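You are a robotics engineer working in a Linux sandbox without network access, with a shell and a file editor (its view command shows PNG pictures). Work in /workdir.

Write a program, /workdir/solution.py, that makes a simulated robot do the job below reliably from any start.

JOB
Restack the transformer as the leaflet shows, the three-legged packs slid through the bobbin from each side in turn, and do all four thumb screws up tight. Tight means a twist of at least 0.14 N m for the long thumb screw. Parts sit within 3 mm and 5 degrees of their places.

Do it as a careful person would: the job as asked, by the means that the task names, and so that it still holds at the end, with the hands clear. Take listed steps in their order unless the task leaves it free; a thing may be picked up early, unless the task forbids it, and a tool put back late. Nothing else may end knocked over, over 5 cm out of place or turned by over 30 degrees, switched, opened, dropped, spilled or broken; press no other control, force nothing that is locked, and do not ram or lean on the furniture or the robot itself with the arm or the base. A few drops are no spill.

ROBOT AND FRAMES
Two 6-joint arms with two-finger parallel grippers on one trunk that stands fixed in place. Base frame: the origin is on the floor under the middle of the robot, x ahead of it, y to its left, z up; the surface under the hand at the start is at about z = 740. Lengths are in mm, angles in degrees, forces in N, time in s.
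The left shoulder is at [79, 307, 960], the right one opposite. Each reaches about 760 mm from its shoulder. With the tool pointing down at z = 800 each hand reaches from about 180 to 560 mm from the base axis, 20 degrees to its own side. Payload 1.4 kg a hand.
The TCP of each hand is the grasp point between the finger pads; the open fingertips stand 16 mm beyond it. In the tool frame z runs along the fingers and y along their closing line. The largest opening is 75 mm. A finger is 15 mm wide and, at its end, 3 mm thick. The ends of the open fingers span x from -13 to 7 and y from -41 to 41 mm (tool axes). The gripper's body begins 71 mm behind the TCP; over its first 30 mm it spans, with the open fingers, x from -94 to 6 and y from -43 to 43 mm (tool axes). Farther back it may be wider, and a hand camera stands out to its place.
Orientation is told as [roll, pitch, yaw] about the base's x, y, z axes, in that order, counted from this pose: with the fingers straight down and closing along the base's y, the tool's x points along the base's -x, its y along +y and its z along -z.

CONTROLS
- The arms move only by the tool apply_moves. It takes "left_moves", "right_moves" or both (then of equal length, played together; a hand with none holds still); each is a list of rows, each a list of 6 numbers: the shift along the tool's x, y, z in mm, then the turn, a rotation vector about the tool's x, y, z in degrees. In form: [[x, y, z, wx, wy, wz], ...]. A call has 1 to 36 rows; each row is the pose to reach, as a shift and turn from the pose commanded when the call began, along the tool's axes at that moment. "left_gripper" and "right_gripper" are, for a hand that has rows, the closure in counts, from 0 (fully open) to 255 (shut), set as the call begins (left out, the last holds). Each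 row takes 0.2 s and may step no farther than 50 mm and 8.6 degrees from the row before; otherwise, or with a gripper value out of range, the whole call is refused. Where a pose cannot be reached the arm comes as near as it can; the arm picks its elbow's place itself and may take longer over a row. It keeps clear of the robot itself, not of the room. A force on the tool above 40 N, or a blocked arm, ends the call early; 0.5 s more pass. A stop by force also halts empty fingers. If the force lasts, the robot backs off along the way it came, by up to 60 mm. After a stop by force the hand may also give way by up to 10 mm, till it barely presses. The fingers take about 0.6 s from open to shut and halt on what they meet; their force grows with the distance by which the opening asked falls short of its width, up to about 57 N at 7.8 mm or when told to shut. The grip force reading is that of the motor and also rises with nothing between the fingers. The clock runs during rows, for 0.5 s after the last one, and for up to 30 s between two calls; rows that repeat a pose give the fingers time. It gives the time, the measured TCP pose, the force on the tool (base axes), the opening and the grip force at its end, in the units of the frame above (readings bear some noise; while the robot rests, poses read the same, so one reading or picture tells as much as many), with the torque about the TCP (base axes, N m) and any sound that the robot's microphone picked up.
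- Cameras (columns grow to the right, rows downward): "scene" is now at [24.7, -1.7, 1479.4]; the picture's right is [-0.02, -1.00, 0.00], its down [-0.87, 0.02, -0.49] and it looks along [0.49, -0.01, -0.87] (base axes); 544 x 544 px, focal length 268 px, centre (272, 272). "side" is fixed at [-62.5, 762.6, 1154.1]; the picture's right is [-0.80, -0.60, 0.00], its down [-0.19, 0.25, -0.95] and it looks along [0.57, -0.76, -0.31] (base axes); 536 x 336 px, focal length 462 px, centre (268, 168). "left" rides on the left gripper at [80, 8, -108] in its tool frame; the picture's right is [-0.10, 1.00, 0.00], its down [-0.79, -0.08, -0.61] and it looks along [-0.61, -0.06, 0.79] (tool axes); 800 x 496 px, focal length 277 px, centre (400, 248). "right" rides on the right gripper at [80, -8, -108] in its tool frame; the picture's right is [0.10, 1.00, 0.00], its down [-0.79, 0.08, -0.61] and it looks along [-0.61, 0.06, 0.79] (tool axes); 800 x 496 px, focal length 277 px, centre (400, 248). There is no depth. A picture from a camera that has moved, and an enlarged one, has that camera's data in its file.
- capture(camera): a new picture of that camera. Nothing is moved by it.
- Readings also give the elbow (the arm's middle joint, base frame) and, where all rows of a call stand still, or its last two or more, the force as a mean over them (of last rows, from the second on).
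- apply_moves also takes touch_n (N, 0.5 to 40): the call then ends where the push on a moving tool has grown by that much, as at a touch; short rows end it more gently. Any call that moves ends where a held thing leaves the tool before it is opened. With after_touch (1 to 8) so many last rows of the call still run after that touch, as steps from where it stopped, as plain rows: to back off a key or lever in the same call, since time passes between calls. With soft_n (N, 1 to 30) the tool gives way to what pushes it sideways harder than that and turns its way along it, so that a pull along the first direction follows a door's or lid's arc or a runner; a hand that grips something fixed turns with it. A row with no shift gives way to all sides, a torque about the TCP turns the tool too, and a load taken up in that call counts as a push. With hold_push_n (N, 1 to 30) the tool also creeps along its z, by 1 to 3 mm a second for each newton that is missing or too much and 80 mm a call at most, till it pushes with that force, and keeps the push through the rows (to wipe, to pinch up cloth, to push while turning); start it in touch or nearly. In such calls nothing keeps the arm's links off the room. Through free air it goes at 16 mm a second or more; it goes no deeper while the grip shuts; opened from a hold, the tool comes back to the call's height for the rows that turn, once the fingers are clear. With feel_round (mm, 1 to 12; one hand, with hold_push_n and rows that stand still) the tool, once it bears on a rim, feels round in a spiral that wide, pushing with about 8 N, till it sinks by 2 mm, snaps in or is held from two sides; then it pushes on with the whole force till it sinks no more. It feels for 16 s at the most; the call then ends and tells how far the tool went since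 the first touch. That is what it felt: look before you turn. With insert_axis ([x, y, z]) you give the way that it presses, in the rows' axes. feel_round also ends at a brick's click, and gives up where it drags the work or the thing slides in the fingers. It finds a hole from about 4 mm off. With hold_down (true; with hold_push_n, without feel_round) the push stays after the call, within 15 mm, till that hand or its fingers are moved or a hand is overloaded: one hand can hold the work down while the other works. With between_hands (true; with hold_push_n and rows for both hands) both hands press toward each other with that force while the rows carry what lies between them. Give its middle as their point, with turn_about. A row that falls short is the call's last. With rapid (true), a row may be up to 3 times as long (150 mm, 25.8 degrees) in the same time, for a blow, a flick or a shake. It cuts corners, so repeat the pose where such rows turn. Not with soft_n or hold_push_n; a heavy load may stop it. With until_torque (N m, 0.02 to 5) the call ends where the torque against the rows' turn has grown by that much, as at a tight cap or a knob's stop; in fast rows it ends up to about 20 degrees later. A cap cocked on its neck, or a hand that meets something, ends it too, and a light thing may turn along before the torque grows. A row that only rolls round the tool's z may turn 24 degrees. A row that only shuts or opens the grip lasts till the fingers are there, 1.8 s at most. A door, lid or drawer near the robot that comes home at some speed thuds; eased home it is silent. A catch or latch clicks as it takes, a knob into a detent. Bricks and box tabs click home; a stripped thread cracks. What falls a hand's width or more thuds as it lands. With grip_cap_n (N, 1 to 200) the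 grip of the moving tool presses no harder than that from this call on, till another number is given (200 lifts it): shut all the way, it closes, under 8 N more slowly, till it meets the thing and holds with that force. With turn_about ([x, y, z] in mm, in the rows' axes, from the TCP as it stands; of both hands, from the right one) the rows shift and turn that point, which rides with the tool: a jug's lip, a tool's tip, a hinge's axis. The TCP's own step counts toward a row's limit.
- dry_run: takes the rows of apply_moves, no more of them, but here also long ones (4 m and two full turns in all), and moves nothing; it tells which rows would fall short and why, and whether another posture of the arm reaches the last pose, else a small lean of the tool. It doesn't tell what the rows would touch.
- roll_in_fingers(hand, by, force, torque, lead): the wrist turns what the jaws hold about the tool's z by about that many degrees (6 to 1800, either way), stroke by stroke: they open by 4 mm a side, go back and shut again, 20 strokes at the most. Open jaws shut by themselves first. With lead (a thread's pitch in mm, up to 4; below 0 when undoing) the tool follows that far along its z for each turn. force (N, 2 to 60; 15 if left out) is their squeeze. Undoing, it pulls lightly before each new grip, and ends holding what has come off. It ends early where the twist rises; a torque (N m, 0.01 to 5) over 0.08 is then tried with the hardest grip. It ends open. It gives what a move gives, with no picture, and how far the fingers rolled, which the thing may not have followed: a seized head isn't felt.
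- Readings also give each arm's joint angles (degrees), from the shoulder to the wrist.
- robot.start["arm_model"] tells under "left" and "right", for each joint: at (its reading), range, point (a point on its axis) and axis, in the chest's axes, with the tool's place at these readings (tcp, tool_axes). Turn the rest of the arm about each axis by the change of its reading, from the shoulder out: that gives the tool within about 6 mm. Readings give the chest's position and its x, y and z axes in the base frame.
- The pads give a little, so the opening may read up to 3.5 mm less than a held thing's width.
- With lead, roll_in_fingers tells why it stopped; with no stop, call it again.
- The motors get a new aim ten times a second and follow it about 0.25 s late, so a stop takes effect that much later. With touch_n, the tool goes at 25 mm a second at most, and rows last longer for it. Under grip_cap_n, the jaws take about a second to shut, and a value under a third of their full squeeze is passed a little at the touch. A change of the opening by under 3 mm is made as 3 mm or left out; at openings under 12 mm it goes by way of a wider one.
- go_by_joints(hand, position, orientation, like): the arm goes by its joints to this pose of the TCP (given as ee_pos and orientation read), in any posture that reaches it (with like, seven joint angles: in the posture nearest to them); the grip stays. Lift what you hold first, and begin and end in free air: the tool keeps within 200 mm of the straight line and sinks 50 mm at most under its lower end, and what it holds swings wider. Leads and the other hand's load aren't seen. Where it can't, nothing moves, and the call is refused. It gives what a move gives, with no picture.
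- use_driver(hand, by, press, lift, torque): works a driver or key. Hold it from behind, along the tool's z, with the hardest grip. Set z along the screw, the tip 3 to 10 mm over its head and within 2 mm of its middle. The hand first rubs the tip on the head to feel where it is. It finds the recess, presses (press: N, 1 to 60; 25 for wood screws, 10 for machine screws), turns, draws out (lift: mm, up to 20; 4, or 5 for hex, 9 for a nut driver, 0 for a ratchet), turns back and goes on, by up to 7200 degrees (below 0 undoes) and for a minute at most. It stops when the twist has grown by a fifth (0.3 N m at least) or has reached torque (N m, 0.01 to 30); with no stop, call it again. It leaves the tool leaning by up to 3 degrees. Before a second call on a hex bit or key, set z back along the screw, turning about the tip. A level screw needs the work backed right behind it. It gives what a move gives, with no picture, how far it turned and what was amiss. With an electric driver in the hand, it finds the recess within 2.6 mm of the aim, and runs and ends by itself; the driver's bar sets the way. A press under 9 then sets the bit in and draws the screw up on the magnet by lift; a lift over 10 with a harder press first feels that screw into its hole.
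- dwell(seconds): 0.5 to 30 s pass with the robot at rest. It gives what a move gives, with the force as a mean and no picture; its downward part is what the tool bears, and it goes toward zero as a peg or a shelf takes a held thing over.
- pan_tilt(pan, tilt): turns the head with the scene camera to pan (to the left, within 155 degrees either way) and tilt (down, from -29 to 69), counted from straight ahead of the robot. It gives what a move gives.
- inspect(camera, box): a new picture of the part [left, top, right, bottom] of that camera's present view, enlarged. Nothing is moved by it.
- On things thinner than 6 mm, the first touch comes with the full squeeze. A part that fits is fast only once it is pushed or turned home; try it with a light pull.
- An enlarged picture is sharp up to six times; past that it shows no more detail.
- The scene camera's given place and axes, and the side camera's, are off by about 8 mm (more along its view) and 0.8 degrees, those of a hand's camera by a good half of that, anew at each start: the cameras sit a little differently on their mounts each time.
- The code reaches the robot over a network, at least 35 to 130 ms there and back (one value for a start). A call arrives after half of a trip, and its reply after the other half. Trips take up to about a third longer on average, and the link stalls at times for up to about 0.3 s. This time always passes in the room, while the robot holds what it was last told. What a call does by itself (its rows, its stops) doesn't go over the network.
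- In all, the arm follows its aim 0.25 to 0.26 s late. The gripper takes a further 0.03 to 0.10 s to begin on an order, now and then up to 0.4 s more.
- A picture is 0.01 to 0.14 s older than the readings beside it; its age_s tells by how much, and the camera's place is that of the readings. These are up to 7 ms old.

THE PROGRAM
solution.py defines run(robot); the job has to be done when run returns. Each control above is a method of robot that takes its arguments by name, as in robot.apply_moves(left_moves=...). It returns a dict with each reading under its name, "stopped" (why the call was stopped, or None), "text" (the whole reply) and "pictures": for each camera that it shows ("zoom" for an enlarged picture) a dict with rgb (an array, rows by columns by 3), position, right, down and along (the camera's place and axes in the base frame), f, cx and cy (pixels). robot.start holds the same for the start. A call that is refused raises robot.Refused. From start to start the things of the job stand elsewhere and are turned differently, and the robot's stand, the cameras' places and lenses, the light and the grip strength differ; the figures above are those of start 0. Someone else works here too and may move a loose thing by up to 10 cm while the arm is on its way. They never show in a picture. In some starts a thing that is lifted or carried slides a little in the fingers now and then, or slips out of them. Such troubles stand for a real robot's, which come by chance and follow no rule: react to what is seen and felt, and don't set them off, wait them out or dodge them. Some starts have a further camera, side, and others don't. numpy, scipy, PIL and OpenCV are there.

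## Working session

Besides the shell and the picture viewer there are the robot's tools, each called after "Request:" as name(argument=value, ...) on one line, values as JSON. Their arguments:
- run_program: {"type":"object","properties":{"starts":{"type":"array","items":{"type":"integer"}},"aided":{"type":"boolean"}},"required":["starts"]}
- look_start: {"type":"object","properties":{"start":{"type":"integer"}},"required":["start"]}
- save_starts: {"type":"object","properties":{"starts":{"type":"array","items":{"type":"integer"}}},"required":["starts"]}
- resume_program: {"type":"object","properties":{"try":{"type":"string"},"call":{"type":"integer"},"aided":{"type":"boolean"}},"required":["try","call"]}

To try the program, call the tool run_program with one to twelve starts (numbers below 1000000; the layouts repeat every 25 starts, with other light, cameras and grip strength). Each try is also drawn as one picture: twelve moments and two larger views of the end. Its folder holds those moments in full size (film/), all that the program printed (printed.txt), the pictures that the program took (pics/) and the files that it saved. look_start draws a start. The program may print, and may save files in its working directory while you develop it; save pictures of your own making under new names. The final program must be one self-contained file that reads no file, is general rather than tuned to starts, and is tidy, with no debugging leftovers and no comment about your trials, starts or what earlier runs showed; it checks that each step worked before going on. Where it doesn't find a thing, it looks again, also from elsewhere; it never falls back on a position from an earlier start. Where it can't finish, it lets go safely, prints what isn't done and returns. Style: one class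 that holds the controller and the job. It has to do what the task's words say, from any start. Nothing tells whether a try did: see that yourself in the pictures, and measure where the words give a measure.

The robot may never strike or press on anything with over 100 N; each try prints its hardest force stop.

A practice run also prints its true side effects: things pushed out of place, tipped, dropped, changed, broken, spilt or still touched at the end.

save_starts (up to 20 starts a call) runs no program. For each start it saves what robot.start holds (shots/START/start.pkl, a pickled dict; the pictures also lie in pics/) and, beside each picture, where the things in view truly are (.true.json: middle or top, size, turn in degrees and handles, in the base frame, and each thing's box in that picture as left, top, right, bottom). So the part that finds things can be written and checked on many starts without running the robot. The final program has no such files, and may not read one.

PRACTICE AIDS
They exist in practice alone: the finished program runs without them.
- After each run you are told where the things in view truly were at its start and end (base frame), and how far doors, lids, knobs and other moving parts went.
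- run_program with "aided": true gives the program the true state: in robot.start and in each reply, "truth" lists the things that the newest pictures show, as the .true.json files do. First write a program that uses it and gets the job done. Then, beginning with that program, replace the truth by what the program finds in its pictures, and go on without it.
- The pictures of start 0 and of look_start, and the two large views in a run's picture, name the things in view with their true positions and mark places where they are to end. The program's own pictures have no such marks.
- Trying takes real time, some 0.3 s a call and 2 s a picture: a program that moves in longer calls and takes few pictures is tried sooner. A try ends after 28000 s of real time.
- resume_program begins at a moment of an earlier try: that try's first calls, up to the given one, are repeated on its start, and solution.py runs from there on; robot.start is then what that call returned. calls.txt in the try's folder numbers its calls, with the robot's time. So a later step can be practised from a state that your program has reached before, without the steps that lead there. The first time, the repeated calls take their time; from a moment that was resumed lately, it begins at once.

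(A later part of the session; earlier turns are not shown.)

```bash
cd /workdir && cat src/job.py
```

```text
class Restacker:
    """The controller of the two arms, and the job of restacking the transformer."""

    def __init__(self, robot):
        self.robot, self.reply, self.mishaps = robot, robot.start, (RuntimeError, ValueError, robot.Refused)
        pictures = robot.start["pictures"]
        self.command = {h: read_pose(self.reply, h) for h in SIDE}
        self.in_step = {h: False for h in SIDE}
        self.mounts = {h: inv(self.command[h]) @ camera_pose(pictures[h]) for h in SIDE}
        self.lenses = {c: make_view(pictures[c], ORIGIN) for c in ("left", "right", "scene")}
        self.scene_pose = ORIGIN
        self.foot_guess = pose(None, [460, 30, TABLE_HEIGHT - TABLE_Z])
        self.errors = np.zeros(len(ERROR_SPREAD))
        self.sightings = {h: [] for h in SIDE}
        self.finger_fits = {}
        self.fix = {h: ORIGIN for h in SIDE}
        self.slack = {h: np.zeros(6) for h in SIDE}
        self.play = {h: 0.0 for h in SIDE}
        self.things, self.ghosts, self.failed_grips, self.rails, self.board, self.work = [], [], [], [], ORIGIN, FOOT
        self.leaflet = pose(None, (FAR_X - 80, 0, TABLE_Z))
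        self.held, self.retreat, self.ready = None, None, False

    # ------------------------------------------------------------ where the hands truly are
    def own_errors(self, hand, errors=None):
        """Joint offsets (6), the camera mount's error (6) and the sag of the joints that bear weight (4)."""
        errors = self.errors if errors is None else errors
        return errors[6:22] if hand == "left" else errors[22:38]

    def foot_pose(self, errors=None):
        return twisted(self.foot_guess, (self.errors if errors is None else errors)[:6])

    def mount(self, hand, errors=None):
        return twisted(self.mounts[hand], self.own_errors(hand, errors)[6:12])

    def joint_errors(self, hand, q, errors=None):
        own, a = self.own_errors(hand, errors), np.radians(q)
        forearm, wrist = a[..., 1] + a[..., 2] - 0.24, a[..., 1] + a[..., 2] + a[..., 3]
        load = np.stack([np.sin(a[..., 1]) - 0.7, np.sin(forearm) - 0.9, np.sin(wrist), np.cos(a[..., 4])], -1)
        offsets = np.zeros(np.shape(q)) + own[:6]
        offsets[..., 1:5] += own[12:16] * load
        return offsets

    def modelled(self, hand, q, errors=None):
        """The tool's pose in the work's frame at these joint readings."""
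        return inv(self.foot_pose(errors)) @ forward(hand, q + self.joint_errors(hand, q, errors))

    def joints(self, hand):
        """The joint readings, the first with its gear's play taken up."""
        return inverse(hand, read_pose(self.reply, hand)) + [self.play[hand], 0, 0, 0, 0, 0]

    def tool_pose(self, hand):
        return self.fix[hand] @ self.modelled(hand, self.joints(hand))

    def joints_for(self, hand, T):
        q = inverse(hand, self.foot_pose() @ inv(self.fix[hand]) @ T)
        return q - self.joint_errors(hand, q)

    def opening(self, hand):
        return self.reply[hand + "_opening"]

    def calibrate(self):
        """Solves for the arms' and cameras' errors from all sightings of the foot and of the fingers."""
        def misses(errors):
            out = [errors / ERROR_SPREAD]
            for hand, seen in self.sightings.items():
                if seen:
                    T = self.modelled(hand, np.array([s["q"] for s in seen]), errors) @ self.mount(hand, errors)
                    T = T @ np.array([s["foot"] for s in seen])
                    out.append(np.einsum("nij,nj->ni", np.array([s["weight"] for s in seen]), np.c_[T[:, :3, 3], rotvec(T)]).ravel())
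                if hand in self.finger_fits:
                    tool_in_camera, weight = self.finger_fits[hand]
                    out.append(weight @ twist(self.mount(hand, errors) @ tool_in_camera, ORIGIN))
            return np.concatenate(out)

        for step in range(3):
            r = misses(self.errors)
            J = np.array([misses(self.errors + 1e-3 * e) - r for e in np.eye(len(self.errors))]).T / 1e-3
            w = np.ones(len(r)) if step == 0 else 1 / np.sqrt(1 + (r / 2) ** 2)
            w[:len(self.errors)] = 1
            self.errors = self.errors - np.linalg.solve(J.T @ (J * w[:, None]), J.T @ (w * r))
        self.fix = {h: ORIGIN for h in SIDE}

    def add_sighting(self, hand, view, fit):
        q = self.joints(hand)
        T = self.modelled(hand, q + np.vstack([np.zeros(6), np.diag(JOINT_PLAY)]))
        T = T[1:] @ inv(T[0])
        play = np.c_[T[:, :3, 3], rotvec(T)]
        spread = np.linalg.inv(fit["info"]) + play.T @ play + np.diag([0.15, 0.15, 0.15, 0.05, 0.05, 0.05]) ** 2
        self.sightings[hand].append({"q": q, "foot": inv(view["T"]) @ fit["T"], "weight": np.linalg.cholesky(np.linalg.inv(spread)).T})
        self.calibrate()

    # ------------------------------------------------------------ motion
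    def send(self, hand, angles, **options):
        """Plays rows of joint commands; tells whether all of them were played."""
        commands, link, speed = [self.command[hand]], self.joints(hand)[0], 0.0
        for q in np.clip(angles, LIMITS[:, 0] + 2, LIMITS[:, 1]):
            start, end = commands[-1], forward(hand, q)
            d = twist(end, start)
            n = int(max(np.linalg.norm(d[:3]) / 49, np.linalg.norm(d[3:]) / 8.55) / (3 if options.get("rapid") else 1)) + 1
            commands += [between(start, end, k / n) for k in range(1, n + 1)]
            moved = np.clip(link, q[0] - LAG[0], q[0] + LAG[0]) - link
            link, speed = link + moved, moved if abs(moved) > 0.01 else speed
        link += 2 * BACKLASH * np.sign(speed) * np.clip(2 * abs(speed) - 0.8, 0, 1)
        for i in range(1, len(commands), 36):
            back = inv(self.command[hand])
            rows = [[float(v) for v in twist(back @ T, ORIGIN)] for T in commands[i:i + 36]]
            self.reply = self.robot.apply_moves(**{hand + "_moves": rows}, **options)
            self.command[hand] = commands[i:i + 36][-1]
            if self.reply["stopped"] or "out of reach" in self.reply["text"]:
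                log('STOP', self.reply["stopped"], self.reply["text"][:300].replace('\n', ' | '), np.round(self.joints(hand)))  #D
                self.command[hand], self.in_step[hand], self.play[hand] = read_pose(self.reply, hand), False, 0.0
                return False
        self.play[hand] = float(np.clip(link - inverse(hand, read_pose(self.reply, hand))[0], -BACKLASH, BACKLASH))
        return True

    def follow(self, hand, path, **options):
        """Leads the joints through the readings, each commanded ahead by as much as friction holds it back."""
        if (path[-1] < LIMITS[:, 0] + 2).any() or (path[-1] > LIMITS[:, 1]).any():
            raise RuntimeError("a pose is out of the %s arm's reach" % hand)
        angles, q = [], self.joints(hand)
        lead = np.clip(inverse(hand, self.command[hand]) - self.slack[hand] - q, -LAG, LAG)
        for goal in path:
            lead, q = np.clip(lead + 10 * (goal - q), -LAG, LAG), goal
            angles.append(q + lead + self.slack[hand])
        return self.send(hand, angles, **options)

    def glide(self, hand, *poses, step=12.0, **options):
        """Moves the tool through the poses on straight lines."""
        path = [self.tool_pose(hand)]
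        for end in poses:
            start = path[-1]
            d = twist(end, start)
            n = int(max(np.linalg.norm(d[:3]) / step, np.linalg.norm(d[3:]) / 8)) + 1
            path += [between(start, end, k / n) for k in range(1, n + 1)]
        if not self.follow(hand, self.joints_for(hand, np.array(path[1:])), **options):
            raise RuntimeError("the %s arm was stopped: %s" % (hand, self.reply["stopped"]))

    def resume_step(self, hand):
        """Gives the arm an absolute command, so that the commanded pose is known again."""
        if not self.in_step[hand]:
            T = read_pose(self.reply, hand)
            try:
                self.reply = self.robot.go_by_joints(hand=hand, position=self.reply[hand + "_ee_pos"],
                                                     orientation=self.reply[hand + "_orientation"])
            except self.robot.Refused:
                log('REFUSED resume')  #D
                return
            self.command[hand], self.in_step[hand] = T, True

    def swing(self, hand, *joint_goals):
        """Moves the joints evenly through the given readings; with a load, the slower wrist is led ahead."""
        path = [self.joints(hand)]
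        for goal in joint_goals:
            T = forward(hand, np.linspace(path[-1], goal, 21))
            shift = np.linalg.norm(np.diff(T[:, :3, 3], axis=0), axis=1).max()
            angle = np.linalg.norm(rotvec(T[1:] @ np.linalg.inv(T[:-1])), axis=1).max()
            n = int(20 * max(shift / (30 if self.holds(hand) else 45), angle / 8.2)) + 1
            path += list(np.linspace(path[-1], goal, n + 1)[1:])
        self.slack[hand], path = np.zeros(6), np.array(path + path[-1:])
        path[1:, :3] -= WRIST_LAG * self.holds(hand) * np.diff(path[:, :3], axis=0)
        if not self.follow(hand, path[1:]):
            raise RuntimeError("the %s arm was stopped: %s" % (hand, self.reply["stopped"]))

    def miss(self, hand, T, marks):
        """How far, along each axis, the tool's marks are at the most from where T puts them."""
        return np.abs(move(T, marks) - move(self.tool_pose(hand), marks)).max(0)

    def learn(self, hand, T):
        """Corrects the later commands by the miss of a move to T; a small miss is mostly chance."""
        size = np.linalg.norm(twist(T, self.tool_pose(hand))) ** 2
        change = 0.8 * size / (size + 0.6) * (self.joints_for(hand, T) - self.joints(hand))
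        self.slack[hand] = np.clip(self.slack[hand] + change, -SLACK_LIMIT, SLACK_LIMIT)

    def approach(self, hand, T, run_up, tolerance, marks=FINGER_MARKS, tries=4):
        """Comes to a pose from one side, anew till the tool's marks rest within the tolerance; tells whether they do."""
        start = shifted(T, run_up)
        for attempt in range(tries):
            self.glide(hand, start, start, between(start, T, 0.4), between(start, T, 0.75), T)
            self.learn(hand, T)
            if (self.miss(hand, T, marks) < tolerance).all():
                return True
        return False

    def jaws(self, hand, opening, rows=None, **options):
        """Opens or shuts the fingers, the joints commanded to where they rest."""
        rows = rows or 1 + int(abs(opening - self.opening(hand)) / 25)
        self.send(hand, [self.joints(hand) + self.slack[hand]] * rows, **closure(hand, opening), **options)
        return self.opening(hand)

    # ------------------------------------------------------------ room to move
    def holds(self, hand):
        return self.held is not None and self.held["hand"] == hand

    def hand_items(self, hand, T=None):
        """The hand's shape and that of its load, with their poses."""
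        T = self.tool_pose(hand) if T is None else T
        load = [(self.held["kind"], T @ self.held["grip"])] if self.holds(hand) else []
        return [(hand_shape(round(self.opening(hand))), T)] + load

    def arm_points(self, hand, q):
        links = move(inv(self.foot_pose()), forward(hand, q, links=True))
        return np.vstack([np.linspace(a, b, 6) for a, b in zip(links[1:], links[2:])])

    def arm_solids(self, hand, T):
        """The solids of the hand, its fingers near shut, and of its arm, with the tool at T."""
        links = [(corners + p, planes - np.outer(planes[:, :3] @ p, [0, 0, 0, 1]))
                 for p in self.arm_points(hand, self.joints_for(hand, T)) for corners, planes in LINK["solids"]]
        return moved_solids(T, hand_shape(HEAD_WIDTH)["solids"]) + links

    def pose_of(self, thing):
        return self.tool_pose(thing["hand"]) @ thing["grip"] if thing is self.held else thing["T"]

    def items(self, *without):
        return [(t["kind"], self.pose_of(t)) for t in self.things if not any(t is other for other in without)]

    def surroundings(self, hand=None, without=None):
        """All that a hand must keep off, the other arm too if the hand is named; the floors count a little lower than they are."""
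        items = [(model, lifted(self.board, -1.0)) for model in (TABLE, FIXTURE)] + [(LEAFLET, self.board @ self.leaflet)]
        items += [(self.work, ORIGIN), (MAST, inv(self.foot_pose()))] + self.rails + self.items(without, self.held)
        if hand:
            other = OTHER[hand]
            items += self.hand_items(other) + [(LINK, pose(None, p)) for p in self.arm_points(other, self.joints(other))]
        return bulk(items)

    def room_at(self, hand, body, T, world, far=15.0):
        """The clearance of the hand and the arm with the tool at T."""
        arm = gap(self.arm_points(hand, self.joints_for(hand, T)), world, 45 + far) - 45
        return min(clearance(body, T, world, far), arm)

    def within_reach(self, hand, T, inward=0):
        """The joints for a pose, which is drawn toward the shoulder and turned as far as the arm needs."""
        back = unit(np.r_[move(inv(self.foot_pose()), [60, 300 * SIDE[hand], 0])[:2] - T[:2, 3], 0])
        q = self.joints_for(hand, np.array([shifted(T, d * back) for d in range(inward, inward + 150, 2)]))
        return np.clip(q[np.argmax(q[:, 2] > 25)], LIMITS[:, 0] + 4, LIMITS[:, 1] - 2)

    def glide_near(self, hand, T, step):
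        """Moves the tool to a pose, or as near to it as the arm reaches."""
        self.glide(hand, self.fix[hand] @ self.modelled(hand, self.within_reach(hand, T)), step=step)

    def route(self, hand, goal, margin):
        """By how much the best way to the goal's readings keeps the margin from all obstacles, and its joint goals."""
        world, body = self.surroundings(hand), bulk(self.hand_items(hand, ORIGIN))
        ends = [self.joints(hand), goal]
        poses = [self.fix[hand] @ self.modelled(hand, q) for q in ends]
        needs = [min(margin, clearance(body, T, world, margin) - 1.5) for T in poses]
        best = None
        for height, inward in ((-99, 0), (50, 0), (80, 0), (110, 0), (140, 30), (180, 60), (220, 120)):
            path = list(ends)
            for T in poses:
                if T[2, 3] < height - 10:
                    path.insert(len(path) - 1, self.within_reach(hand, lifted(T, height - T[2, 3]), inward))
            steps = np.vstack([np.linspace(a, b, int(np.abs(b - a).max() / 4 + np.abs(b - a)[:3].max() / 2) + 2) for a, b in zip(path, path[1:])])
            worst = margin
            for q, T in zip(steps, self.fix[hand] @ self.modelled(hand, steps)):
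                need = min([margin] + [n + 0.15 * np.linalg.norm(twist(T, end)) for n, end in zip(needs, poses)])
                worst = min(worst, clearance(body, T, world, margin) - need, gap(self.arm_points(hand, q), world, 60) - 45, trunk_gap(q) - 10)
                if best and worst < best[0]:
                    break
            if best is None or worst > best[0]:
< truncated lines 262-319 >
... = np.clip((low + high - counts * size) / 2, 0, 544 - counts * size).astype(int).tolist()
        tiles = [[self.robot.inspect(camera="scene", box=[u, v, u + size, v + size])["pictures"]["zoom"]
                  for u in range(left, left + counts[0] * size, size)] for v in range(top, top + counts[1] * size, size)]
        whole = dict(tiles[0][0], rgb=np.vstack([np.hstack([tile["rgb"] for tile in row]) for row in tiles]))
        return make_view(whole, self.scene_pose, self.cover("scene"))

    def viewpoints(self, hand, target, distances, heights=(35, 50, 65, 80)):
        """Reachable tool poses from which the hand's camera looks at the target past its fingers."""
        poses = []
        for height in heights:
            for heading in range(0, 360, 20):
                towards = turn("z", heading) @ turn("y", height)
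                for spin in (0, 45, -45, 90, -90):
                    R = towards @ turn("x", spin) @ turn("y", -76) @ DOWN
                    poses += [pose(R, target - d * towards[:, 0] - R @ self.mount(hand)[:3, 3]) for d in distances]
        poses = np.array(poses)
        q = self.joints_for(hand, poses)
        return poses[reserve(q) > 6], q[reserve(q) > 6]

    def viewpoint(self, hand, points, cost, distances=(190, 240), blockers=(), margin=20.0, heights=(35, 50, 65, 80)):
        """The cheapest free pose for a look at the points; cost takes the sight line's direction and the joint angles."""
        target = points.mean(0)
        world, body = self.surroundings(hand), bulk(self.hand_items(hand, ORIGIN))
        poses, q = self.viewpoints(hand, target, distances, heights)
        eyes = (poses @ self.mount(hand))[:, :3, 3]
        costs = np.array([cost(unit(target - eye), angles) + np.linalg.norm(target - eye) / 200 for eye, angles in zip(eyes, q)])
        best, choice = np.inf, None
        for i in np.argsort(costs):
            if costs[i] >= best:
                break
            total = costs[i] + 8 * hidden(points, eyes[i], in_line(blockers, eyes[i], target, 50)).mean()
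            if total < best and self.room_at(hand, body, poses[i], world, margin) > margin - 0.01:
                best, choice = total, poses[i]
        return choice

    def part_solids(self, *without):
        return [s for model, T in self.items(*without) for s in moved_solids(T, model["solids"])]

    def fixed_solids(self):
        return self.work["solids"] + moved_solids(self.board, RACK_SHAPE["solids"])

    def known_solids(self, without=None):
        return self.fixed_solids() + self.part_solids(without)

    def fit_foot(self, view, radius):
        """Where the foot shows in the view, at most radius mm from where it should; once all the screws are in, they help."""
        view, screws = crop(view, ORIGIN[:3, 3], 130, self.part_solids()), self.placed(SCREW)
        model = joined([(STACK, ORIGIN)] + [(SCREW, t["T"]) for t in screws], view, ORIGIN) if len(screws) == SCREW["count"] else self.work
        spread = np.array([0.5, 0.5, 0.5, 0.12, 0.12, 0.15]) * radius
        guesses = [ORIGIN]
        if radius > 12:
            guesses = [pose(turn("z", yaw), step * unit(view["T"][:3, 3])) for yaw in (-6, -3, 0, 3, 6) for step in (-12, 0, 12)]
        starts = search(model, guesses, view, radius, grain=1.0 if radius > 12 else 0.6, keep=3 if radius > 12 else 1)
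        reaches = (3, 2, 1.5, 1, 0.6, 0.4, 0.3) if radius > 5 else (1.5, 1, 0.6, 0.4, 0.3)
        fits = [refine(model, T, [view], spread, ORIGIN, reaches) for T in starts + ([ORIGIN] if radius < 12 else [])]
        return max(fits, key=lambda fit: fit["match"], default={"match": 0.0, "count": 0, "T": ORIGIN})

    def fit_foot_on_board(self, view, guesses, radius):
        """Where the foot stands near the guesses, in a view of the scene camera."""
        view = crop(view, guesses[0][:3, 3], 130 + radius, self.part_solids())
        fits = [refine(self.work, T, [view], (3, 3, 0.3, 0.05, 0.05, 1.5), None, (3, 2, 1.2, 0.8, 0.6))
                for T in guesses[:1] + search(self.work, guesses, view, radius, True, 0.8, 2)]
        return max(fits, key=lambda fit: evidence(fit) - min(15, 4 * np.linalg.norm(fit["T"][:3, 3] - guesses[0][:3, 3])))

    def follow_foot(self, view):
        """Takes the work's frame along if the foot has been shifted on the board."""
        fit = self.fit_foot_on_board(view, [pose(turn("z", yaw)) for yaw in (0, 4, -4)], 10)
        for uv in () if trusted(fit) else blobs(view, "blue", 110, ORIGIN[:3, 3])[:2]:
            place = on_level(view, uv, PLATE_Z) * [1, 1, 0]
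            fit = max(fit, self.fit_foot_on_board(view, [pose(turn("z", yaw), place) for yaw in range(-40, 41, 4)], 65), key=evidence)
        log('  foot', round(fit["match"], 2), fit["count"], twist(fit["T"], ORIGIN))  #D
        x, y, _, _, _, yaw = twist(fit["T"], ORIGIN)
        if trusted(fit) and np.linalg.norm([x, y, 1.5 * yaw]) > 1.8:
            shift = pose(turn("z", yaw), (x, y, 0))
            self.foot_guess = twisted(self.foot_pose() @ shift, -self.errors[:6])
            self.scene_pose, self.board, self.fix = inv(shift) @ self.scene_pose, inv(shift) @ self.board, {h: ORIGIN for h in SIDE}
            self.rails = [(model, inv(shift) @ T) for model, T in self.rails]
            for thing in self.things:
                thing["T"] = thing["T"] if thing["placed"] else inv(shift) @ thing["T"]
            view["T"], view["cover"] = self.scene_pose, self.cover("scene")

    def anchor(self, hand, view, T):
        """Corrects the hand's pose, and the view's, by the pose T at which the work was seen."""
        self.fix[hand] = inv(T) @ self.fix[hand]
        view["T"], view["cover"] = self.eye(hand), self.cover(hand)

    def find_foot(self):
        """Finds the foot with the scene camera, which sets the work's frame."""
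        for pan, tilt in ((0, 58), (12, 52), (-12, 64)):
            self.reply = self.robot.pan_tilt(pan=pan, tilt=tilt)
            picture = self.robot.capture(camera="scene")["pictures"]["scene"]
            camera = camera_pose(picture)
            whole = make_view(picture, camera)
            for uv in blobs(whole, "blue", 110, self.foot_guess[:3, 3])[:4]:
                place = on_level(whole, uv, TABLE_HEIGHT - TABLE_Z + PLATE_Z) - [0, 0, PLATE_Z]
                self.scene_pose = inv(pose(None, place)) @ camera
                view = dict(self.picture("scene", FOOT["points"], 75), cover=[])
                starts = search(FOOT, [pose(turn("z", yaw)) for yaw in range(-12, 13, 4)], view, 70, grain=1.2, keep=4)
                fit = max((refine(FOOT, T, [view], (20, 20, 20, 0.6, 0.6, 2), None, (3, 2, 1.5, 1, 0.6, 0.4)) for T in starts),
                          key=lambda item: item["match"], default={"match": 0.0})
                log('foot', place, fit["match"])  #D
                if fit["match"] > 0.55:
                    self.scene_pose = inv(fit["T"]) @ self.scene_pose
                    middle = project(whole, place + fit["T"][:3, 3])[0]
                    self.foot_guess = pose(turn("z", rotvec(fit["T"])[2]), on_level(whole, middle, place[2]))
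                    return
        raise RuntimeError("the transformer's foot was not found")

    def survey(self):
        """Looks over the whole board with the scene camera, the arms out of the way."""
        self.park_both()
        view = self.overview()
        self.follow_foot(view)
        self.leaflet = inv(self.board) @ find_leaflet(view)
        self.notice(view, 6, KINDS)

    def settled(self, kind, T, view):
        """A part's seen pose, right way up and moved along the line of sight till it rests on its floor or its rails."""
        if kind is SCREW:
            return rested_screw(T, view["T"][:3, 3], self.board)
        T = max((T @ twin for twin in kind["twins"]), key=lambda twin: round(twin[2, 2], 3))
        floors = floor_height(move(T, kind["points"]), self.board, 1.5)
        if kind["rails"] and T[2, 2] > 0.98 and np.ptp(floors) == 0:
            T = pose(turn("z", bearing(T[:3, 0])), T[:3, 3])
        height, ray = (move(T, kind["points"])[:, 2] - floors).min(), unit(T[:3, 3] - view["T"][:3, 3])
        to_rails = min((np.linalg.norm((T - R)[:2, 3]) for _, R in self.rails), default=0)
        if kind["rails"] and (to_rails < 8 or height > RAIL_HEIGHT / 2 and (to_rails < 25 or len(self.rails) < 8)):
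            height -= RAIL_HEIGHT
        return shifted(T, ray * height / max(-ray[2], 0.5)) if abs(height) < 6 else T

    def refit(self, thing, view, radius):
        """The score and the pose of a loose part's fit near its known pose."""
        kind, T = thing["kind"], thing["T"]
        guesses = [pose(turn("z", yaw) @ T[:3, :3], T[:3, 3]) for yaw in ((-7, -3, 0, 3, 7) if radius > 6 else (-2.5, 0, 2.5))]
        tilt = 0.5 if kind["rails"] and T[2, 2] == 1 else 5.0
        fit = fit_part(kind, guesses, crop(view, T[:3, 3], 75 + radius, self.known_solids(thing)), radius, (4, 4, 2, tilt, tilt, 8), keep=3)
        log('  refit', kind["name"], round(fit["score"], 2), fit["count"], twist(fit.get("T", T), T))  #D
        return fit["score"], self.settled(kind, fit.get("T", T), view)

    def in_view(self, thing, view):
        """The share of the part that the view should show."""
        points = move(thing["T"], thing["kind"]["points"][::4])
        uv, depth = project(view, points)
        inside = (depth > 20) & (uv > 0).all(1) & (uv < view["rgb"].shape[1::-1]).all(1)
        blockers = in_line(view["cover"] + self.known_solids(thing), view["T"][:3, 3], thing["T"][:3, 3], 65)
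        return float((inside & ~hidden(points, view["T"][:3, 3], blockers)).mean())

    def missing(self, kind):
        return 0 if self.work is STACK and kind["rails"] else kind["count"] - sum(t["kind"] is kind for t in self.things)

    def notice(self, view, radius, kinds):
        """Brings the list of loose parts up to date with a view."""
        for thing in [t for t in self.things if not t["placed"] and t is not self.held]:
            share = self.in_view(thing, view)
            if share > 0.45:
                score, T = self.refit(thing, view, radius)
                if score > LIKELY:
                    thing["T"] = T
                elif share > 0.75:
                    self.things = [t for t in self.things if t is not thing]
        self.discover(view, kinds)

    def discover(self, view, kinds):
        """Lists the missing parts that a view shows; a place where a part was sought in vain counts for less."""
        for kind in kinds:
            for fit in find_parts(kind, view, self.known_solids(), self.missing(kind), self.board, self.board @ self.leaflet) if self.missing(kind) else ():
                T = self.settled(kind, fit["T"], view)
                doubt = sum(np.linalg.norm(T[:3, 3] - place) < 15 for place in self.ghosts)
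                overlap = -gap(move(T, kind["points"]), bulk([(self.work, ORIGIN), (RACK_SHAPE, self.board)] + self.items()), 1)
                log('  found', kind["name"], round(fit["score"], 2), twist(T, ORIGIN), doubt, round(overlap, 1), self.missing(kind))  #D
                if self.missing(kind) and fit["score"] - 0.08 * doubt > LIKELY and overlap < 1.8:
                    self.things.append({"kind": kind, "T": T, "placed": False, "failures": doubt})
        keep(self, view, 'notice')  #D

    def calibrate_fingers(self, hand):
        """Finds the fingers in their own camera's pictures, at two openings."""
        T, known = ORIGIN, np.diag(1 / np.array([6, 6, 8, 0.7, 0.7, 0.7]) ** 2)
        for opening in (40, 75):
            outline = finger_outline(self.jaws(hand, opening, 4))
            view = self.picture(hand, move(self.tool_pose(hand), outline["points"]), 14)
            view["T"], view["cover"] = self.mount(hand), []
            starts = [T]
            if opening < 75:
                starts = search(outline, [pose(None, step * unit(view["T"][:3, 3])) for step in (-10, -5, 0, 5, 10)], view, 14, keep=4)
            fit = max((refine(outline, start, [view], known, T, (2.5, 1.6, 1, 0.6, 0.4, 0.3)) for start in starts), key=lambda item: item["match"])
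            log(hand, 'fingers', round(fit["match"], 2), twist(fit["T"], ORIGIN))  #D
            if fit["match"] < 0.45:
                return
            T, known = fit["T"], fit["info"]
        spread = np.linalg.inv(known) + np.diag([0.1, 0.1, 0.1, 0.2, 0.1, 0.1]) ** 2
        self.finger_fits[hand] = inv(self.mount(hand)) @ T, np.linalg.cholesky(np.linalg.inv(spread)).T
        self.calibrate()

    def calibrate_arm(self, hand):
        """Looks at the foot from several postures, each as unlike the earlier ones as can be."""
        tried, frame = [], np.array([(x, y, 0.0) for x in (-30, 0, 30) for y in (-25, 0, 25)])

        def cost(direction, q):
            if not tried:
                return np.abs(q[3:] - [45, 90, 0]).sum() / 40 + abs(direction[2] + 0.85)
            strain = np.maximum(np.abs(q[3:] - [50, 90, 0]) - [45, 40, 100], 0).sum()
            return (strain - min(np.linalg.norm((q - other) * [2, 2, 1, 1, 1.3, 0.5]) for other in tried)) / 25

        while len(self.sightings[hand]) < 5 and len(tried) < 9:
            first = len(self.sightings[hand]) < 2
            T = self.viewpoint(hand, frame, cost, (240,) if first else (200,), self.part_solids(), 45 if first else 25, (50, 65, 80))
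            if T is None:
                break
            self.travel(hand, T, 40 if first else 25)
            tried.append(self.joints(hand))
            if hand not in self.finger_fits:
                self.calibrate_fingers(hand)
            view = self.picture(hand, FOOT["points"], 30 if first else 10)
            fit = self.fit_foot(view, 35 if first else 14)
            log(hand, 'sight', round(fit["match"], 2), twist(fit["T"], ORIGIN), tried[-1].round())  #D
            if fit["match"] > 0.55:
                self.add_sighting(hand, view, fit)
        if len(self.sightings[hand]) < 3:
            raise RuntimeError("the %s hand's camera doesn't find the foot" % hand)
        self.park(hand)

    def set_up(self):
        """Finds the foot, the board and the parts, and learns the errors of the arms and their cameras."""
        self.park_both()
        if not self.rails:
            self.find_foot()
            view = self.overview()
            fit = refine(joined([(FOOT, ORIGIN), (FIXTURE, ORIGIN)], view, ORIGIN), ORIGIN, [view], (2, 2, 4, 0.6, 0.6, 0.6), None, (5, 3, 2, 1.2, 0.8))
            log('survey', fit["match"], twist(fit["T"], ORIGIN))  #D
            if fit["match"] > 0.4:
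                view["T"] = self.scene_pose = inv(fit["T"]) @ self.scene_pose
            self.leaflet = find_leaflet(view)
            self.notice(view, 6, KINDS)
            self.rails = [(t["kind"]["rails"], pose(turn("z", bearing(t["T"][:3, 0])), (*t["T"][:2, 3], BOARD_Z + 11)))
                          for t in self.things if t["kind"]["rails"]]
        for hand in SIDE:
            self.calibrate_arm(hand)
        self.ready = True
```

```bash
cd /workdir && grep -n -E "bracket" runs/043_start16/log.txt | head -30; cat t75.py; cat t72.py; cat src/parts.py | sed -n 150,339p
```

```text
12:[ 118 c  15 t   6 cpu  21]   found bracket 0.67 [ 100.91 -386.77  -21.4     9.17  -15.21   86.72] 0 -1 2
13:[ 118 c  15 t   6 cpu  21]   found bracket 0.61 [-75.58 402.   -32.31   1.26  -2.89 -15.9 ] 0 -1 1
40:[ 272 c  48 t 108 cpu  39]   refit bracket 0.41 105 [-0.04  0.78 -0.73 -2.9  -0.07  0.31]
189:[ 691 c 189 t 306 cpu  66]   refit bracket 0.72 199 [ 1.97  6.13 -0.06 -2.03  0.47 -2.11]
190:[ 691 c 189 t 306 cpu  66]   refit bracket 0.6 185 [-0.44  0.43 -0.3   1.17  0.57  0.77]
408:[1324 c 382 t 597 cpu 106] STEP bracket left 1.1 [-75.96 402.48 -32.72   2.36  -2.16 -15.16] [ 16.  29. 124.   2. 103.  29.] [-35.  52.  63.  42.  78. -33.]
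410:[1338 c 386 t 606 cpu 107]   refit bracket 0.46 144 [-3.21 -3.86  0.8   0.11  0.02 -4.58]
412:[1343 c 388 t 609 cpu 108]   refit bracket 0.42 158 [ 4.3  -1.81 -0.06  0.83 -0.62 -1.24]
432:[1422 c 410 t 640 cpu 110]   placed bracket 0.42 163 [-0.17 -0.69  0.38]
436:[1428 c 410 t 640 cpu 113] ASIDE bracket right 5.5 [ 101.37 -379.58  -19.56    7.6   -13.39   84.79] [-15.  60.  68.  23.  74.   1.] [ 37.  44.  92.  47.  82. -81.]
438:[1441 c 414 t 653 cpu 114]   refit bracket 0.6 170 [-0.37 -4.26 -0.26 -2.62 -0.56  1.68]
441:[1446 c 416 t 656 cpu 115]   refit bracket 0.58 170 [-0.07  0.52  0.19 -0.5  -0.94  3.61]
446:[1459 c 421 t 664 cpu 118] ASIDE bracket right 5.2 [ 102.11 -383.19  -20.42    4.59  -12.13   90.47] [-15.  61.  65.  27.  73.  -6.] [ 38.  44.  93.  47.  84. -80.]
448:[1465 c 424 t 669 cpu 119]   refit bracket 0.62 167 [ 2.77  5.16 -0.72 -0.5   0.63 -6.65]
451:[1471 c 426 t 672 cpu 120]   refit bracket 0.56 170 [ 0.43 -0.5  -0.23 -0.47 -2.27  4.62]
456:[1484 c 430 t 679 cpu 123] ASIDE bracket right 5.2 [ 102.45 -379.19  -19.54    2.36  -12.78   88.62] [-14.  60.  67.  25.  76.  -4.] [ 39.  44.  92.  47.  86. -79.]
458:[1491 c 433 t 683 cpu 123]   refit bracket 0.61 167 [ 2.97  5.12 -0.18 -0.68  1.52 -6.23]
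461:[1497 c 435 t 686 cpu 124]   refit bracket 0.54 170 [-0.92 -0.54  0.04  0.   -1.59  4.85]
466:[1510 c 439 t 694 cpu 127] ASIDE bracket right 5.1 [ 102.88 -374.87  -18.66    1.61  -12.34   87.31] [-13.  60.  68.  24.  77.  -2.] [ 39.  44.  92.  47.  86. -79.]
468:[1518 c 442 t 699 cpu 128]   refit bracket 0.17 170 [21.35  1.91  0.1   0.6  -0.1   6.42]
471:[1522 c 444 t 701 cpu 129]   found bracket 0.75 [ 133.7  -383.12  -20.88   -2.5    -1.07  129.47] 0 -1 1
473:[1522 c 444 t 701 cpu 129] STEP bracket right 2.2 [ 133.7  -383.12  -20.88   -2.5    -1.07  129.47] [ -4.  63.  62.  26. 119.  41.] [ 34.  39.  94.  15. 112.  29.]
475:[1529 c 447 t 705 cpu 129]   refit bracket 0.74 165 [-1.3   0.96  0.65 -0.88  2.06  0.25]
477:[1534 c 449 t 708 cpu 130]   refit bracket 0.67 165 [-0.41  0.3   0.14 -0.37 -0.1  -0.4 ]
501:[1673 c 474 t 742 cpu 132]   placed bracket 0.49 165 [-1.89  0.48  0.14]
511:[1772 c 490 t 770 cpu 134]   placed bracket 0.51 169 [-0.47 -0.33  0.78]
521:[1847 c 505 t 791 cpu 135]   placed bracket 0.37 113 [-1.1   1.01  2.45]
526:[1876 c 513 t 808 cpu 136]   placed bracket 0.41 125 [ 0.17 -0.2   1.29]
527:[1877 c 513 t 808 cpu 136]   placed bracket 0.4 123 [0.45 0.5  0.8 ]
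531:[1908 c 520 t 819 cpu 137]   placed bracket 0.43 126 [ 0.22 -0.22  0.64]
exec(open('/workdir/t70.py').read().split("if __name__")[0])
import pickle
log=lambda *a:None
def setup(s):
    run=RUNS[s]; job=state(run,'p1')
    things,job.leaflet=pickle.load(open(f'first_{run}.pkl','rb'))
    job.things=[dict(t,kind=KINDS[t['kind']]) for t in things]
    job.things=[t for t in job.things if t['kind'] is SCREW]; job.work=STACK
    return job
if __name__=='__main__':
  for s in map(int,sys.argv[1:]):
    job=setup(s); print('layout',s,job.foot_pose()[:3,3].round(),twist(job.leaflet,ORIGIN)[[0,1,5]].round())
    for t in job.things:
        if t['T'][0,3]<125: continue
        print(' screw head',t['T'][:3,3].round(1),'axis',t['T'][:3,2].round(2))
        picks,widths,costs=grip_options(SCREW,t['T'],True); world=job.surroundings(without=t)
        parts={'table':bulk([(TABLE,lifted(job.board,-1))]),'board':bulk([(FIXTURE,lifted(job.board,-1))]),'leaf':bulk([(LEAFLET,job.leaflet)]),'work':bulk([(job.work,ORIGIN)]),'others':bulk(job.items(t))}
        for hand in SIDE:
            q=job.joints_for(hand,picks); r=np.minimum(reserve(q),reserve(job.joints_for(hand,shifted(picks,40*way_out(picks))))+3)
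            for w in (18,12,8,4):
                idx=np.flatnonzero((r>2)&(widths==w))
                if not len(idx): continue
                rooms=np.array([min(job.room_at(hand,hand_bulk(int(w)+6),shifted(picks[i],d*way_out(picks[i])),world,6) for d in (0,14,34)) for i in idx])
                k=np.argmax(rooms+0.01*r[idx]); i=idx[k]
                lim={n:round(min(clearance(hand_bulk(int(w)+6),shifted(picks[i],d*way_out(picks[i])),b,6) for d in (0,14,34)),1) for n,b in parts.items()}
                print('   ',hand,'w',w,'able',len(idx),(r[idx]>4).sum(),'ok',(rooms>1.2).sum(),((rooms>1.2)&(r[idx]>4)).sum(),'best',rooms[k].round(1),'res',r[i].round(1),'z',picks[i][:3,2].round(2),lim)
exec(open('/workdir/t70.py').read().split("if __name__")[0])
import pickle
L=[]
def log(*a):
    if a[0]=='  found': L.append(a)
for run in [RUNS[int(s)] for s in sys.argv[1:]]:
    job=state(run,'p1'); v=first_view(run)
    job.things=[]; job.rails=[]; job.ghosts=[]; L.clear(); t0=time.time(); job.leaflet=find_leaflet(v)
    job.discover(v,KINDS)
    foot=v['foot']; tr=[(t['name'],np.array(t['centre'])-foot) for t in (v['truth'] or []) if 'board' not in t['name'] and 'foot' not in t['name'] and 'corners' not in t] if foot is not None else []
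    bad=[]; cs=[]
    for t in job.things:
        c=move(t['T'],(0,0,-27 if t['kind'] is SCREW else 0)); d=min([np.linalg.norm((p-c)[:2]) for n,p in tr],default=0); cs.append(c)
        if d>9 or (t['kind']['rails'] and t['T'][2,2]<0.98): bad.append((t['kind']['name'][:5],c.round().tolist(),round(d)))
    miss=[(n[:5],p.round().tolist()) for n,p in tr if min(np.linalg.norm((p-c)[:2]) for c in cs)>9 and abs(p[1])<520]
    print(run,[job.missing(k) for k in KINDS],'bad',bad,'miss',miss,twist(job.leaflet,ORIGIN)[[0,1,5]].round(),round(time.time()-t0),flush=True)
    pickle.dump(([_flat(t) for t in job.things],job.leaflet),open(f'first_{run}.pkl','wb'))
STACK = stack_shape()
RACK_SHAPE = shape([prism(rect(*RACK), BOARD_Z, 18.5, gap=8)], FIXTURE["solids"][1:])
TABLE = plain_shape(block(rect(-260, 600, -1000, 1000), TABLE_Z - 60, TABLE_Z))
LEAFLET = plain_shape(solid([(dx + 0.48 * h, y, h) for dx in (0, 150) for y in (-216, 216) for h in (0, 290)]))
TRUNK = plain_shape(block(rect(0, 177, -420, 420), TABLE_HEIGHT, 860))
MAST, LINK = plain_shape(block(circle(0, 0, 90, 8), 0, 1600)), plain_shape(block(circle(0, 0, 42, 8), -38, 38))
BOBBIN, E_PACK, I_PACK, BRACKET, SCREW = KINDS = bobbin_shape(), e_shape(), i_shape(), bracket_shape(), screw_shape()


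def floor_height(points, board, inset=0.0):
    """The height of the table, the board (which lies at that pose) or the foot's plate under the points."""
    height = np.full(np.shape(points)[:-1], TABLE_Z)
    for (x0, x1, y0, y1), z, P in ((BOARD, BOARD_Z, move(inv(board), points)), (PLATE, PLATE_Z, points)):
        height[(P[..., 0] > x0 + inset) & (P[..., 0] < x1 - inset) & (P[..., 1] > y0 + inset) & (P[..., 1] < y1 - inset)] = z
    return height


def laid_down(kind, R, place, board):
    """The pose in which the part, turned by R, comes to rest with its origin over the place."""
    tilts = np.array([R])
    if kind["long_axis"] is not None:
        across = unit(np.cross([0, 0, 1], R[:, kind["long_axis"]]))
        tilts = Rot.from_rotvec(np.arange(-30, 31, 2.0)[:, None] * across, degrees=True).as_matrix() @ R
    points = kind["points"] @ tilts.transpose(0, 2, 1) + [place[0], place[1], 0]
    z = (floor_height(points, board) - points[..., 2]).max(1)
    best = np.argmin(z + tilts[:, 2] @ kind["weight_at"])
    return pose(tilts[best], (place[0], place[1], z[best]))


def rested_screw(T, eye, board):
    """The pose on the same lines of sight in which a screw's head lies on its floor; its shank rests too, or is held level by the head."""
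    def at_height(point, z):
        return point + (point - eye) * (z - point[2]) / (point - eye)[2]

    heads = [at_height(T[:3, 3], level + HEAD_WIDTH / 2) for level in (TABLE_Z, BOARD_Z, PLATE_Z)]
    heads = [p for p in heads if abs(floor_height(p, board) + HEAD_WIDTH / 2 - p[2]) < 1 and np.linalg.norm(p - T[:3, 3]) < 14]
    if not heads:
        return T
    head, along = min(heads, key=lambda p: abs(p[2] - T[2, 3])), np.arange(12.0, 61, 2)
    shank = head - np.outer(along, unit(T[:3, 2] * [1, 1, 0]))
    lowest = ((floor_height(shank, board, 1.0) + np.interp(along, (19, 21, 57, 60), (4, 2, 2, 0.5)) - head[2]) / along).max()
    slope = lowest if -T[2, 2] < lowest + 0.07 else min(-T[2, 2], max(lowest, 0) + 0.05)
    heading = bearing(head - at_height(move(T, (0, 0, -60)), head[2] + 60 * slope))
    return pose(turn("z", heading) @ turn("y", 90 + np.degrees(np.arcsin(np.clip(slope, -0.7, 0.7)))), head)


def twins_of(kind):
    """The turns after which a part looks and serves the same."""
    return [pose(turn("z", yaw)) for yaw in range(0, 360, 15)] if kind is SCREW else kind["twins"]


def fit_part(kind, guesses, view, radius, spread, level=True, keep=3):
    """The best fit of a part near the guesses, with a score that also counts its colour."""
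    def scored(fit):
        inside, border = np.ravel(colour_shares(kind, fit["T"], view, scale_for(view, fit["T"][:3, 3], 0.6)[0], 0))
        score = (fit["match"] + 0.3 * (inside - 0.6 * border)) * fit["count"] / (fit["count"] + 10)
        return dict(fit, score=score * min(1.0, 0.3 + 1.8 * inside))

    fits = [scored(refine(kind, T, [view], spread)) for T in search(kind, guesses, view, radius, level, keep=keep)]
    best = max(fits, key=lambda fit: fit["score"], default={"score": 0.0, "match": 0.0, "count": 0})
    return scored(polish(kind, best, [view], spread, best["T"])) if best["score"] > 0.3 else best


def find_leaflet(view):
    """The pose of the middle of the standing leaflet's lower edge, which is the longest straight step from wood to white paper."""
    x, y = np.meshgrid(np.arange(145.0, FAR_X + 10), np.arange(-520.0, 521, 4), indexing="ij")
    blue, best = np.log(view["rgb"][:, :, 2].astype(np.float32) + 8), (0.4, pose(None, (FAR_X, 0, TABLE_Z)))
    for yaw in np.arange(-16, 16.1, 0.5):
        frame = pose(turn("z", yaw), (0, 0, TABLE_Z))
        uv = project(view, move(frame, np.dstack([x, y, 0 * x])))[0]
        paper, seen = sample(blue, uv), ((uv > 0) & (uv < blue.shape[::-1])).all(2)[12:]
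        step = np.min([paper[10:-2], paper[11:-1]], 0) - np.max([paper[k:k - 12] for k in range(8)], 0)
        score = cv2.blur(np.where(seen, np.clip(step / 0.5 - 0.3, 0, 1) + 0.15 * (paper[10:-2] - np.median(paper[:25])), 0.3), (105, 1))
        i, j = np.unravel_index(score.argmax(), score.shape)
        best = max(best, (score[i, j], frame @ pose(None, (x[i + 8, j], y[i, j], 0))), key=lambda item: item[0])
    return best[1]


def fit_lying(kind, uv, view, known, board, leaflet):
    """The best fit of a part that shows at a pixel, however it lies.
    A pack on its side is unlikely, and nothing lies in the leaflet, whose edge and drawings look like parts."""
    place, best = on_level(view, uv, BOARD_Z + 8), {"score": 0.0}
    view = crop(view, place, 100, known)
    for rest in kind["rests"]:
        if best["score"] < SURE:
            rise = RAIL_HEIGHT if kind["rails"] and rest is LEVEL else 0.0
            place = on_level(view, uv, laid_down(kind, rest, place, board)[2, 3] + rise)
            guesses = [lifted(laid_down(kind, turn("z", yaw) @ rest, place, board), rise) for yaw in np.arange(0, kind["period"], 7.5)]
            fit = fit_part(kind, guesses, view, 0.4 * kind["size"] + 5, (8, 8, 3, 6, 6, 8))
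            if fit["count"] > 35 and gap(move(fit["T"], kind["points"]), bulk([(LEAFLET, leaflet)]), 1) > (-1.5 if fit["score"] < 0.58 else -4):
                best = max(best, dict(fit, score=fit["score"] - 0.15 * bool(kind["rails"] and not rise)), key=lambda item: item["score"])
    return best


def find_parts(kind, view, known, count, board, leaflet):
    """Fits of parts of a kind that the known solids don't explain, the best first; count tells how many are missing."""
    middle = on_level(view, np.array(view["rgb"].shape[1::-1]) / 2, BOARD_Z)
    known = [s for s in known if s is not FOOT["solids"][-1]]
    seeds = blobs(view, kind["colour"], kind["size"], middle, known + moved_solids(leaflet @ pose(None, (4, 0, 0)), LEAFLET["solids"]))
    x, y, _ = move(inv(board), on_level(view, seeds, BOARD_Z)).T
    fits = []
    for uv in seeds[(x > TABLE_EDGE_X) & (x < FAR_X) & (np.abs(y) < 510) & (ray_of(view, seeds)[:, 2] < -0.2)][:2 * count + 7]:
        fits.append(fit_lying(kind, uv, view, known, board, leaflet))
        if sum(fit["score"] > SURE for fit in fits) > count:
            break
    found = []
    for fit in sorted(fits, key=lambda item: -item["score"]):
        if fit["score"] > LIKELY + 0.04 and TABLE_EDGE_X < (inv(board) @ fit["T"])[0, 3] < FAR_X:
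            if all(np.linalg.norm(fit["T"][:3, 3] - other["T"][:3, 3]) > 0.6 * kind["size"] for other in found):
                found.append(fit)
    return found


def way_out(T):
    """The steepest way up in the plane of the fingers, for tool poses."""
    y = T[..., :3, 1]
    up = [0, 0, 1] - y * y[..., 2:]
    return up / np.linalg.norm(up, axis=-1, keepdims=True)


def top_grip(site, yaw, pitch):
    """The tool's pose with the pads beside a site and the fingertips just under it."""
    R = tool(yaw, pitch)[:3, :3]
    return pose(R, site + [0, 0, -3 - ((FINGERTIP - PAD) @ R.T)[:, 2].min()] - R @ PAD)


def pivoted(grip, most):
    """The grip as it would be if the part had swung between the pads, by up to so many degrees."""
    return [pose(None, PAD) @ pose(turn("y", angle)) @ pose(None, -PAD) @ grip for angle in range(-most, most + 1, 6)]


def face_grips(T):
    """Ways to take a screw by the two faces of its head, the fingers beside its collar: the tool's poses and their costs."""
    collar = move(T, [(x, y, z) for x, y in circle(0, 0, 3.8) for z in (-10, -13, -16)])
    for skew in (0, 9, -9, 18, -18):
        closing = turn("z", skew) @ unit(T[:3, 2] * [1, 1, 0.5])
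        down = unit(closing * closing[2] - [0, 0, 1])
        for y in (closing, -closing):
            for pitch in range(-60, 10, 3):
                R = np.array([np.cross(y, down), y, down]).T @ turn("y", pitch)
                for k, site in enumerate(((11.2, 0, 11), (11.2, 0, 15), (9.6, 0, 19.2), (1, 0, 20.6))):
                    P = pose(R, T[:3, 3] - R @ site)
                    if gap(move(inv(P), collar), hand_bulk(20), 1) > -0.8:
                        yield P, 4 + abs(skew) / 7 + 0.4 * k


def closing_lines(T, axis, cornered):
    """The directions in which the fingers may close on a grip, with their costs; a screw turns into line if it is taken askew."""
    if axis is not None:
        return [(T[:3, :3] @ axis, 0.0)]
    across = unit(np.cross([0, 0, 1], T[:3, 2]))
    return [(turn("z", skew) @ turn(T[:3, 2], roll) @ across, abs(roll) / 20 + abs(skew) / 8)
            for roll in (0, 14, -14, 28, -28) for skew in (0, 15, -15, 30, -30)[:5 if cornered else 1]]


def grip_options(kind, T, cornered):
    """Ways to take the part that lies at T, more of them if it is cornered: the tool's poses, and for each the part's width and a cost."""
    options = [(P, HEAD_HEIGHT, price) for P, price in face_grips(T)] if cornered and kind is SCREW else []
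    for site, axis, width, depths, price in kind["grips"] + kind["last_grips"] * cornered:
        for closing, extra in closing_lines(T, axis, cornered):
            for y in (closing, -closing) if abs(closing[2]) < 0.6 else ():
                down = unit(y * y[2] - [0, 0, 1])
                for pitch in range(-50, 31, 8):
                    R = np.array([np.cross(y, down), y, down]).T @ turn("y", pitch)
                    lowest = ((FINGERTIP - PAD) @ R.T @ down).max()
                    options += [(pose(R, move(T, site) - R @ PAD + (depth - lowest) * down), width, price + extra + 0.7 * k + ((pitch + 10) / 45) ** 2)
                                for k, depth in enumerate(depths)]
    poses, widths, costs = ([option[k] for option in options] for k in range(3))
    return np.array(poses).reshape(-1, 4, 4), np.array(widths), np.array(costs)


def step_of(kind, goal, entry, outward=(0, 0, 0)):
    """A part's move: to the entry beside its place, then straight to the goal; the camera is best on the outward side."""
    poses = np.array([goal @ twin for twin in twins_of(kind)])
    return {"kind": kind, "poses": poses, "costs": np.zeros(len(poses)), "entry": np.array(entry, float), "outward": np.array(outward, float),
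            "watched": kind is SCREW, "deep": kind is SCREW and goal[0, 3] > 0}


def leaflet_steps():
    """The bobbin; four layers, each a straight pack and a three-legged one from the other side; the two brackets; the four screws."""
    steps = [step_of(BOBBIN, pose(None, (0, 0, 17)), (0, 0, 12.5))]
    for layer, side in enumerate((1, -1, 1, -1)):
        z, turned = LAYER * (layer + 0.5), turn("z", 90 + 90 * side)
        steps += [step_of(I_PACK, pose(None, (0, HOLE_Y * side, z)), (0, 5 * side, 5), (0, side, 0)),
                  step_of(E_PACK, pose(turned, (0, -5.5 * side, z)), (0, -35.3 * side, 1.2), (0, -side, 0))]
    for side in (1, -1):
        steps.append(step_of(BRACKET, pose(turn("z", 90 - 90 * side), (0, (HOLE_Y - 0.3) * side, STACK_Z)), (0, 4 * side, 5), (0, side, 0)))
    for x, y in ((1, -1), (1, 1), (-1, 1), (-1, -1)):
        steps.append(step_of(SCREW, pose(None, (x * HOLE_X, y * HOLE_Y, RELEASE_Z)), (0, 0, 21)))
    return steps
```

```bash
cd /workdir && export OMP_NUM_THREADS=1 OPENBLAS_NUM_THREADS=1 && sed -i 's/job.things=\[\]; job.rails=\[\]; job.ghosts=\[\]; L.clear()/job.things=[]; job.rails=[]; job.ghosts=[]; v["cover"]=v["cover"]+moved_solids(inv(job.foot_pose()),TRUNK["solids"]); L.clear()/' t72.py && sed -n 262,321p src/job.py && (python3 t72.py 16 0 1 2 3 4 5 6 7 8 9 10 11 > tmp/o1.txt 2>&1 &) ; python3 t72.py 15 12 13 14 17 18 19 20 21 22 23 24 > tmp/o2.txt 2>&1; sleep 20; cat tmp/o1.txt tmp/o2.txt
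```

```text
                best = worst, path[1:]
            if worst >= 0:
                break
        return best

    def travel(self, hand, T, margin=15.0):
        """Takes the hand to a pose by a way with ample room, or else with about that margin."""
        self.resume_step(hand)
        if np.linalg.norm(twist(T, self.tool_pose(hand))) > 90:
            self.fix[hand] = ORIGIN
        spare, way = self.route(hand, self.joints_for(hand, T), max(margin, 27))
        if spare < 0:
            spare, way = self.route(hand, self.joints_for(hand, T), margin)
        if spare < -0.7 * margin:
            raise RuntimeError("no free way for the %s hand" % hand)
        self.swing(hand, *way)

    def park(self, hand):
        rest = inv(self.foot_pose()) @ tool(20 * SIDE[hand], 0, 0, [250, 520 * SIDE[hand], 1000])
        if np.linalg.norm(twist(rest, self.tool_pose(hand))) > 40:
            self.travel(hand, rest, 25)

    def park_both(self):
        """Parks the hands; one that has no free way goes after the other."""
        with suppress(RuntimeError):
            self.park("left")
        self.park("right")
        self.park("left")

    # ------------------------------------------------------------ looking
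    def cover(self, camera):
        """The solids of the robot that may stand in a camera's way."""
        hands = [s for hand in SIDE for model, T in self.hand_items(hand)[:1]
                 for s in moved_solids(T, model["solids"][:9] if hand == camera else model["solids"])]
        return hands + (moved_solids(inv(self.foot_pose()), TRUNK["solids"]) if camera == "scene" else [])

    def eye(self, camera):
        return self.scene_pose if camera == "scene" else self.tool_pose(camera) @ self.mount(camera)

    def picture(self, camera, points, margin=8.0):
        """A view of the camera, enlarged to hold the points and margin mm round them."""
        lens = dict(self.lenses[camera], T=self.eye(camera))
        full = np.array(lens["rgb"].shape[1::-1])
        uv, depth = project(lens, points)
        pad = margin * lens["f"] / max(depth.mean(), 50)
        low, high = np.clip(uv.min(0) - pad, 0, full), np.clip(uv.max(0) + pad, 0, full)
        size = full * np.clip(((high - low) / full).max(), 1 / 6, 1)
        corner = np.clip((low + high - size) / 2, 0, full - size)
        reply = self.robot.inspect(camera=camera, box=[int(v) for v in np.r_[corner, corner + size]])
        return make_view(reply["pictures"]["zoom"], lens["T"], self.cover(camera))

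    def overview(self):
        """Enlarged tiles of the scene camera over the whole board, joined into one view."""
        uv = project(dict(self.lenses["scene"], T=self.scene_pose), move(self.board, [(x, y, BOARD_Z) for x in (TABLE_EDGE_X, FAR_X) for y in (-490, 490)]))[0]
        low, high = np.clip(uv.min(0), 0, 544), np.clip(uv.max(0), 0, 544)
        counts = np.ceil((high - low) / 105).astype(int)
        size = int(((high - low) / counts).max())
        left, top = np.clip((low + high - counts * size) / 2, 0, 544 - counts * size).astype(int).tolist()
        tiles = [[self.robot.inspect(camera="scene", box=[u, v, u + size, v + size])["pictures"]["zoom"]
                  for u in range(left, left + counts[0] * size, size)] for v in range(top, top + counts[1] * size, size)]
Traceback (most recent call last):
  File "/workdir/t72.py", line 15, in <module>
    miss=[(n[:5],p.round().tolist()) for n,p in tr if min(np.linalg.norm((p-c)[:2]) for c in cs)>9 and abs(p[1])<520]
                                                      ~~~^^^^^^^^^^^^^^^^^^^^^^^^^^^^^^^^^^^^^^^
ValueError: min() iterable argument is empty
4 0 True 14 thu> w8 9.2 [161, -17]
Traceback (most recent call last):
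  File "/workdir/t72.py", line 15, in <module>
    miss=[(n[:5],p.round().tolist()) for n,p in tr if min(np.linalg.norm((p-c)[:2]) for c in cs)>9 and abs(p[1])<520]
                                                      ~~~^^^^^^^^^^^^^^^^^^^^^^^^^^^^^^^^^^^^^^^
ValueError: min() iterable argument is empty
```

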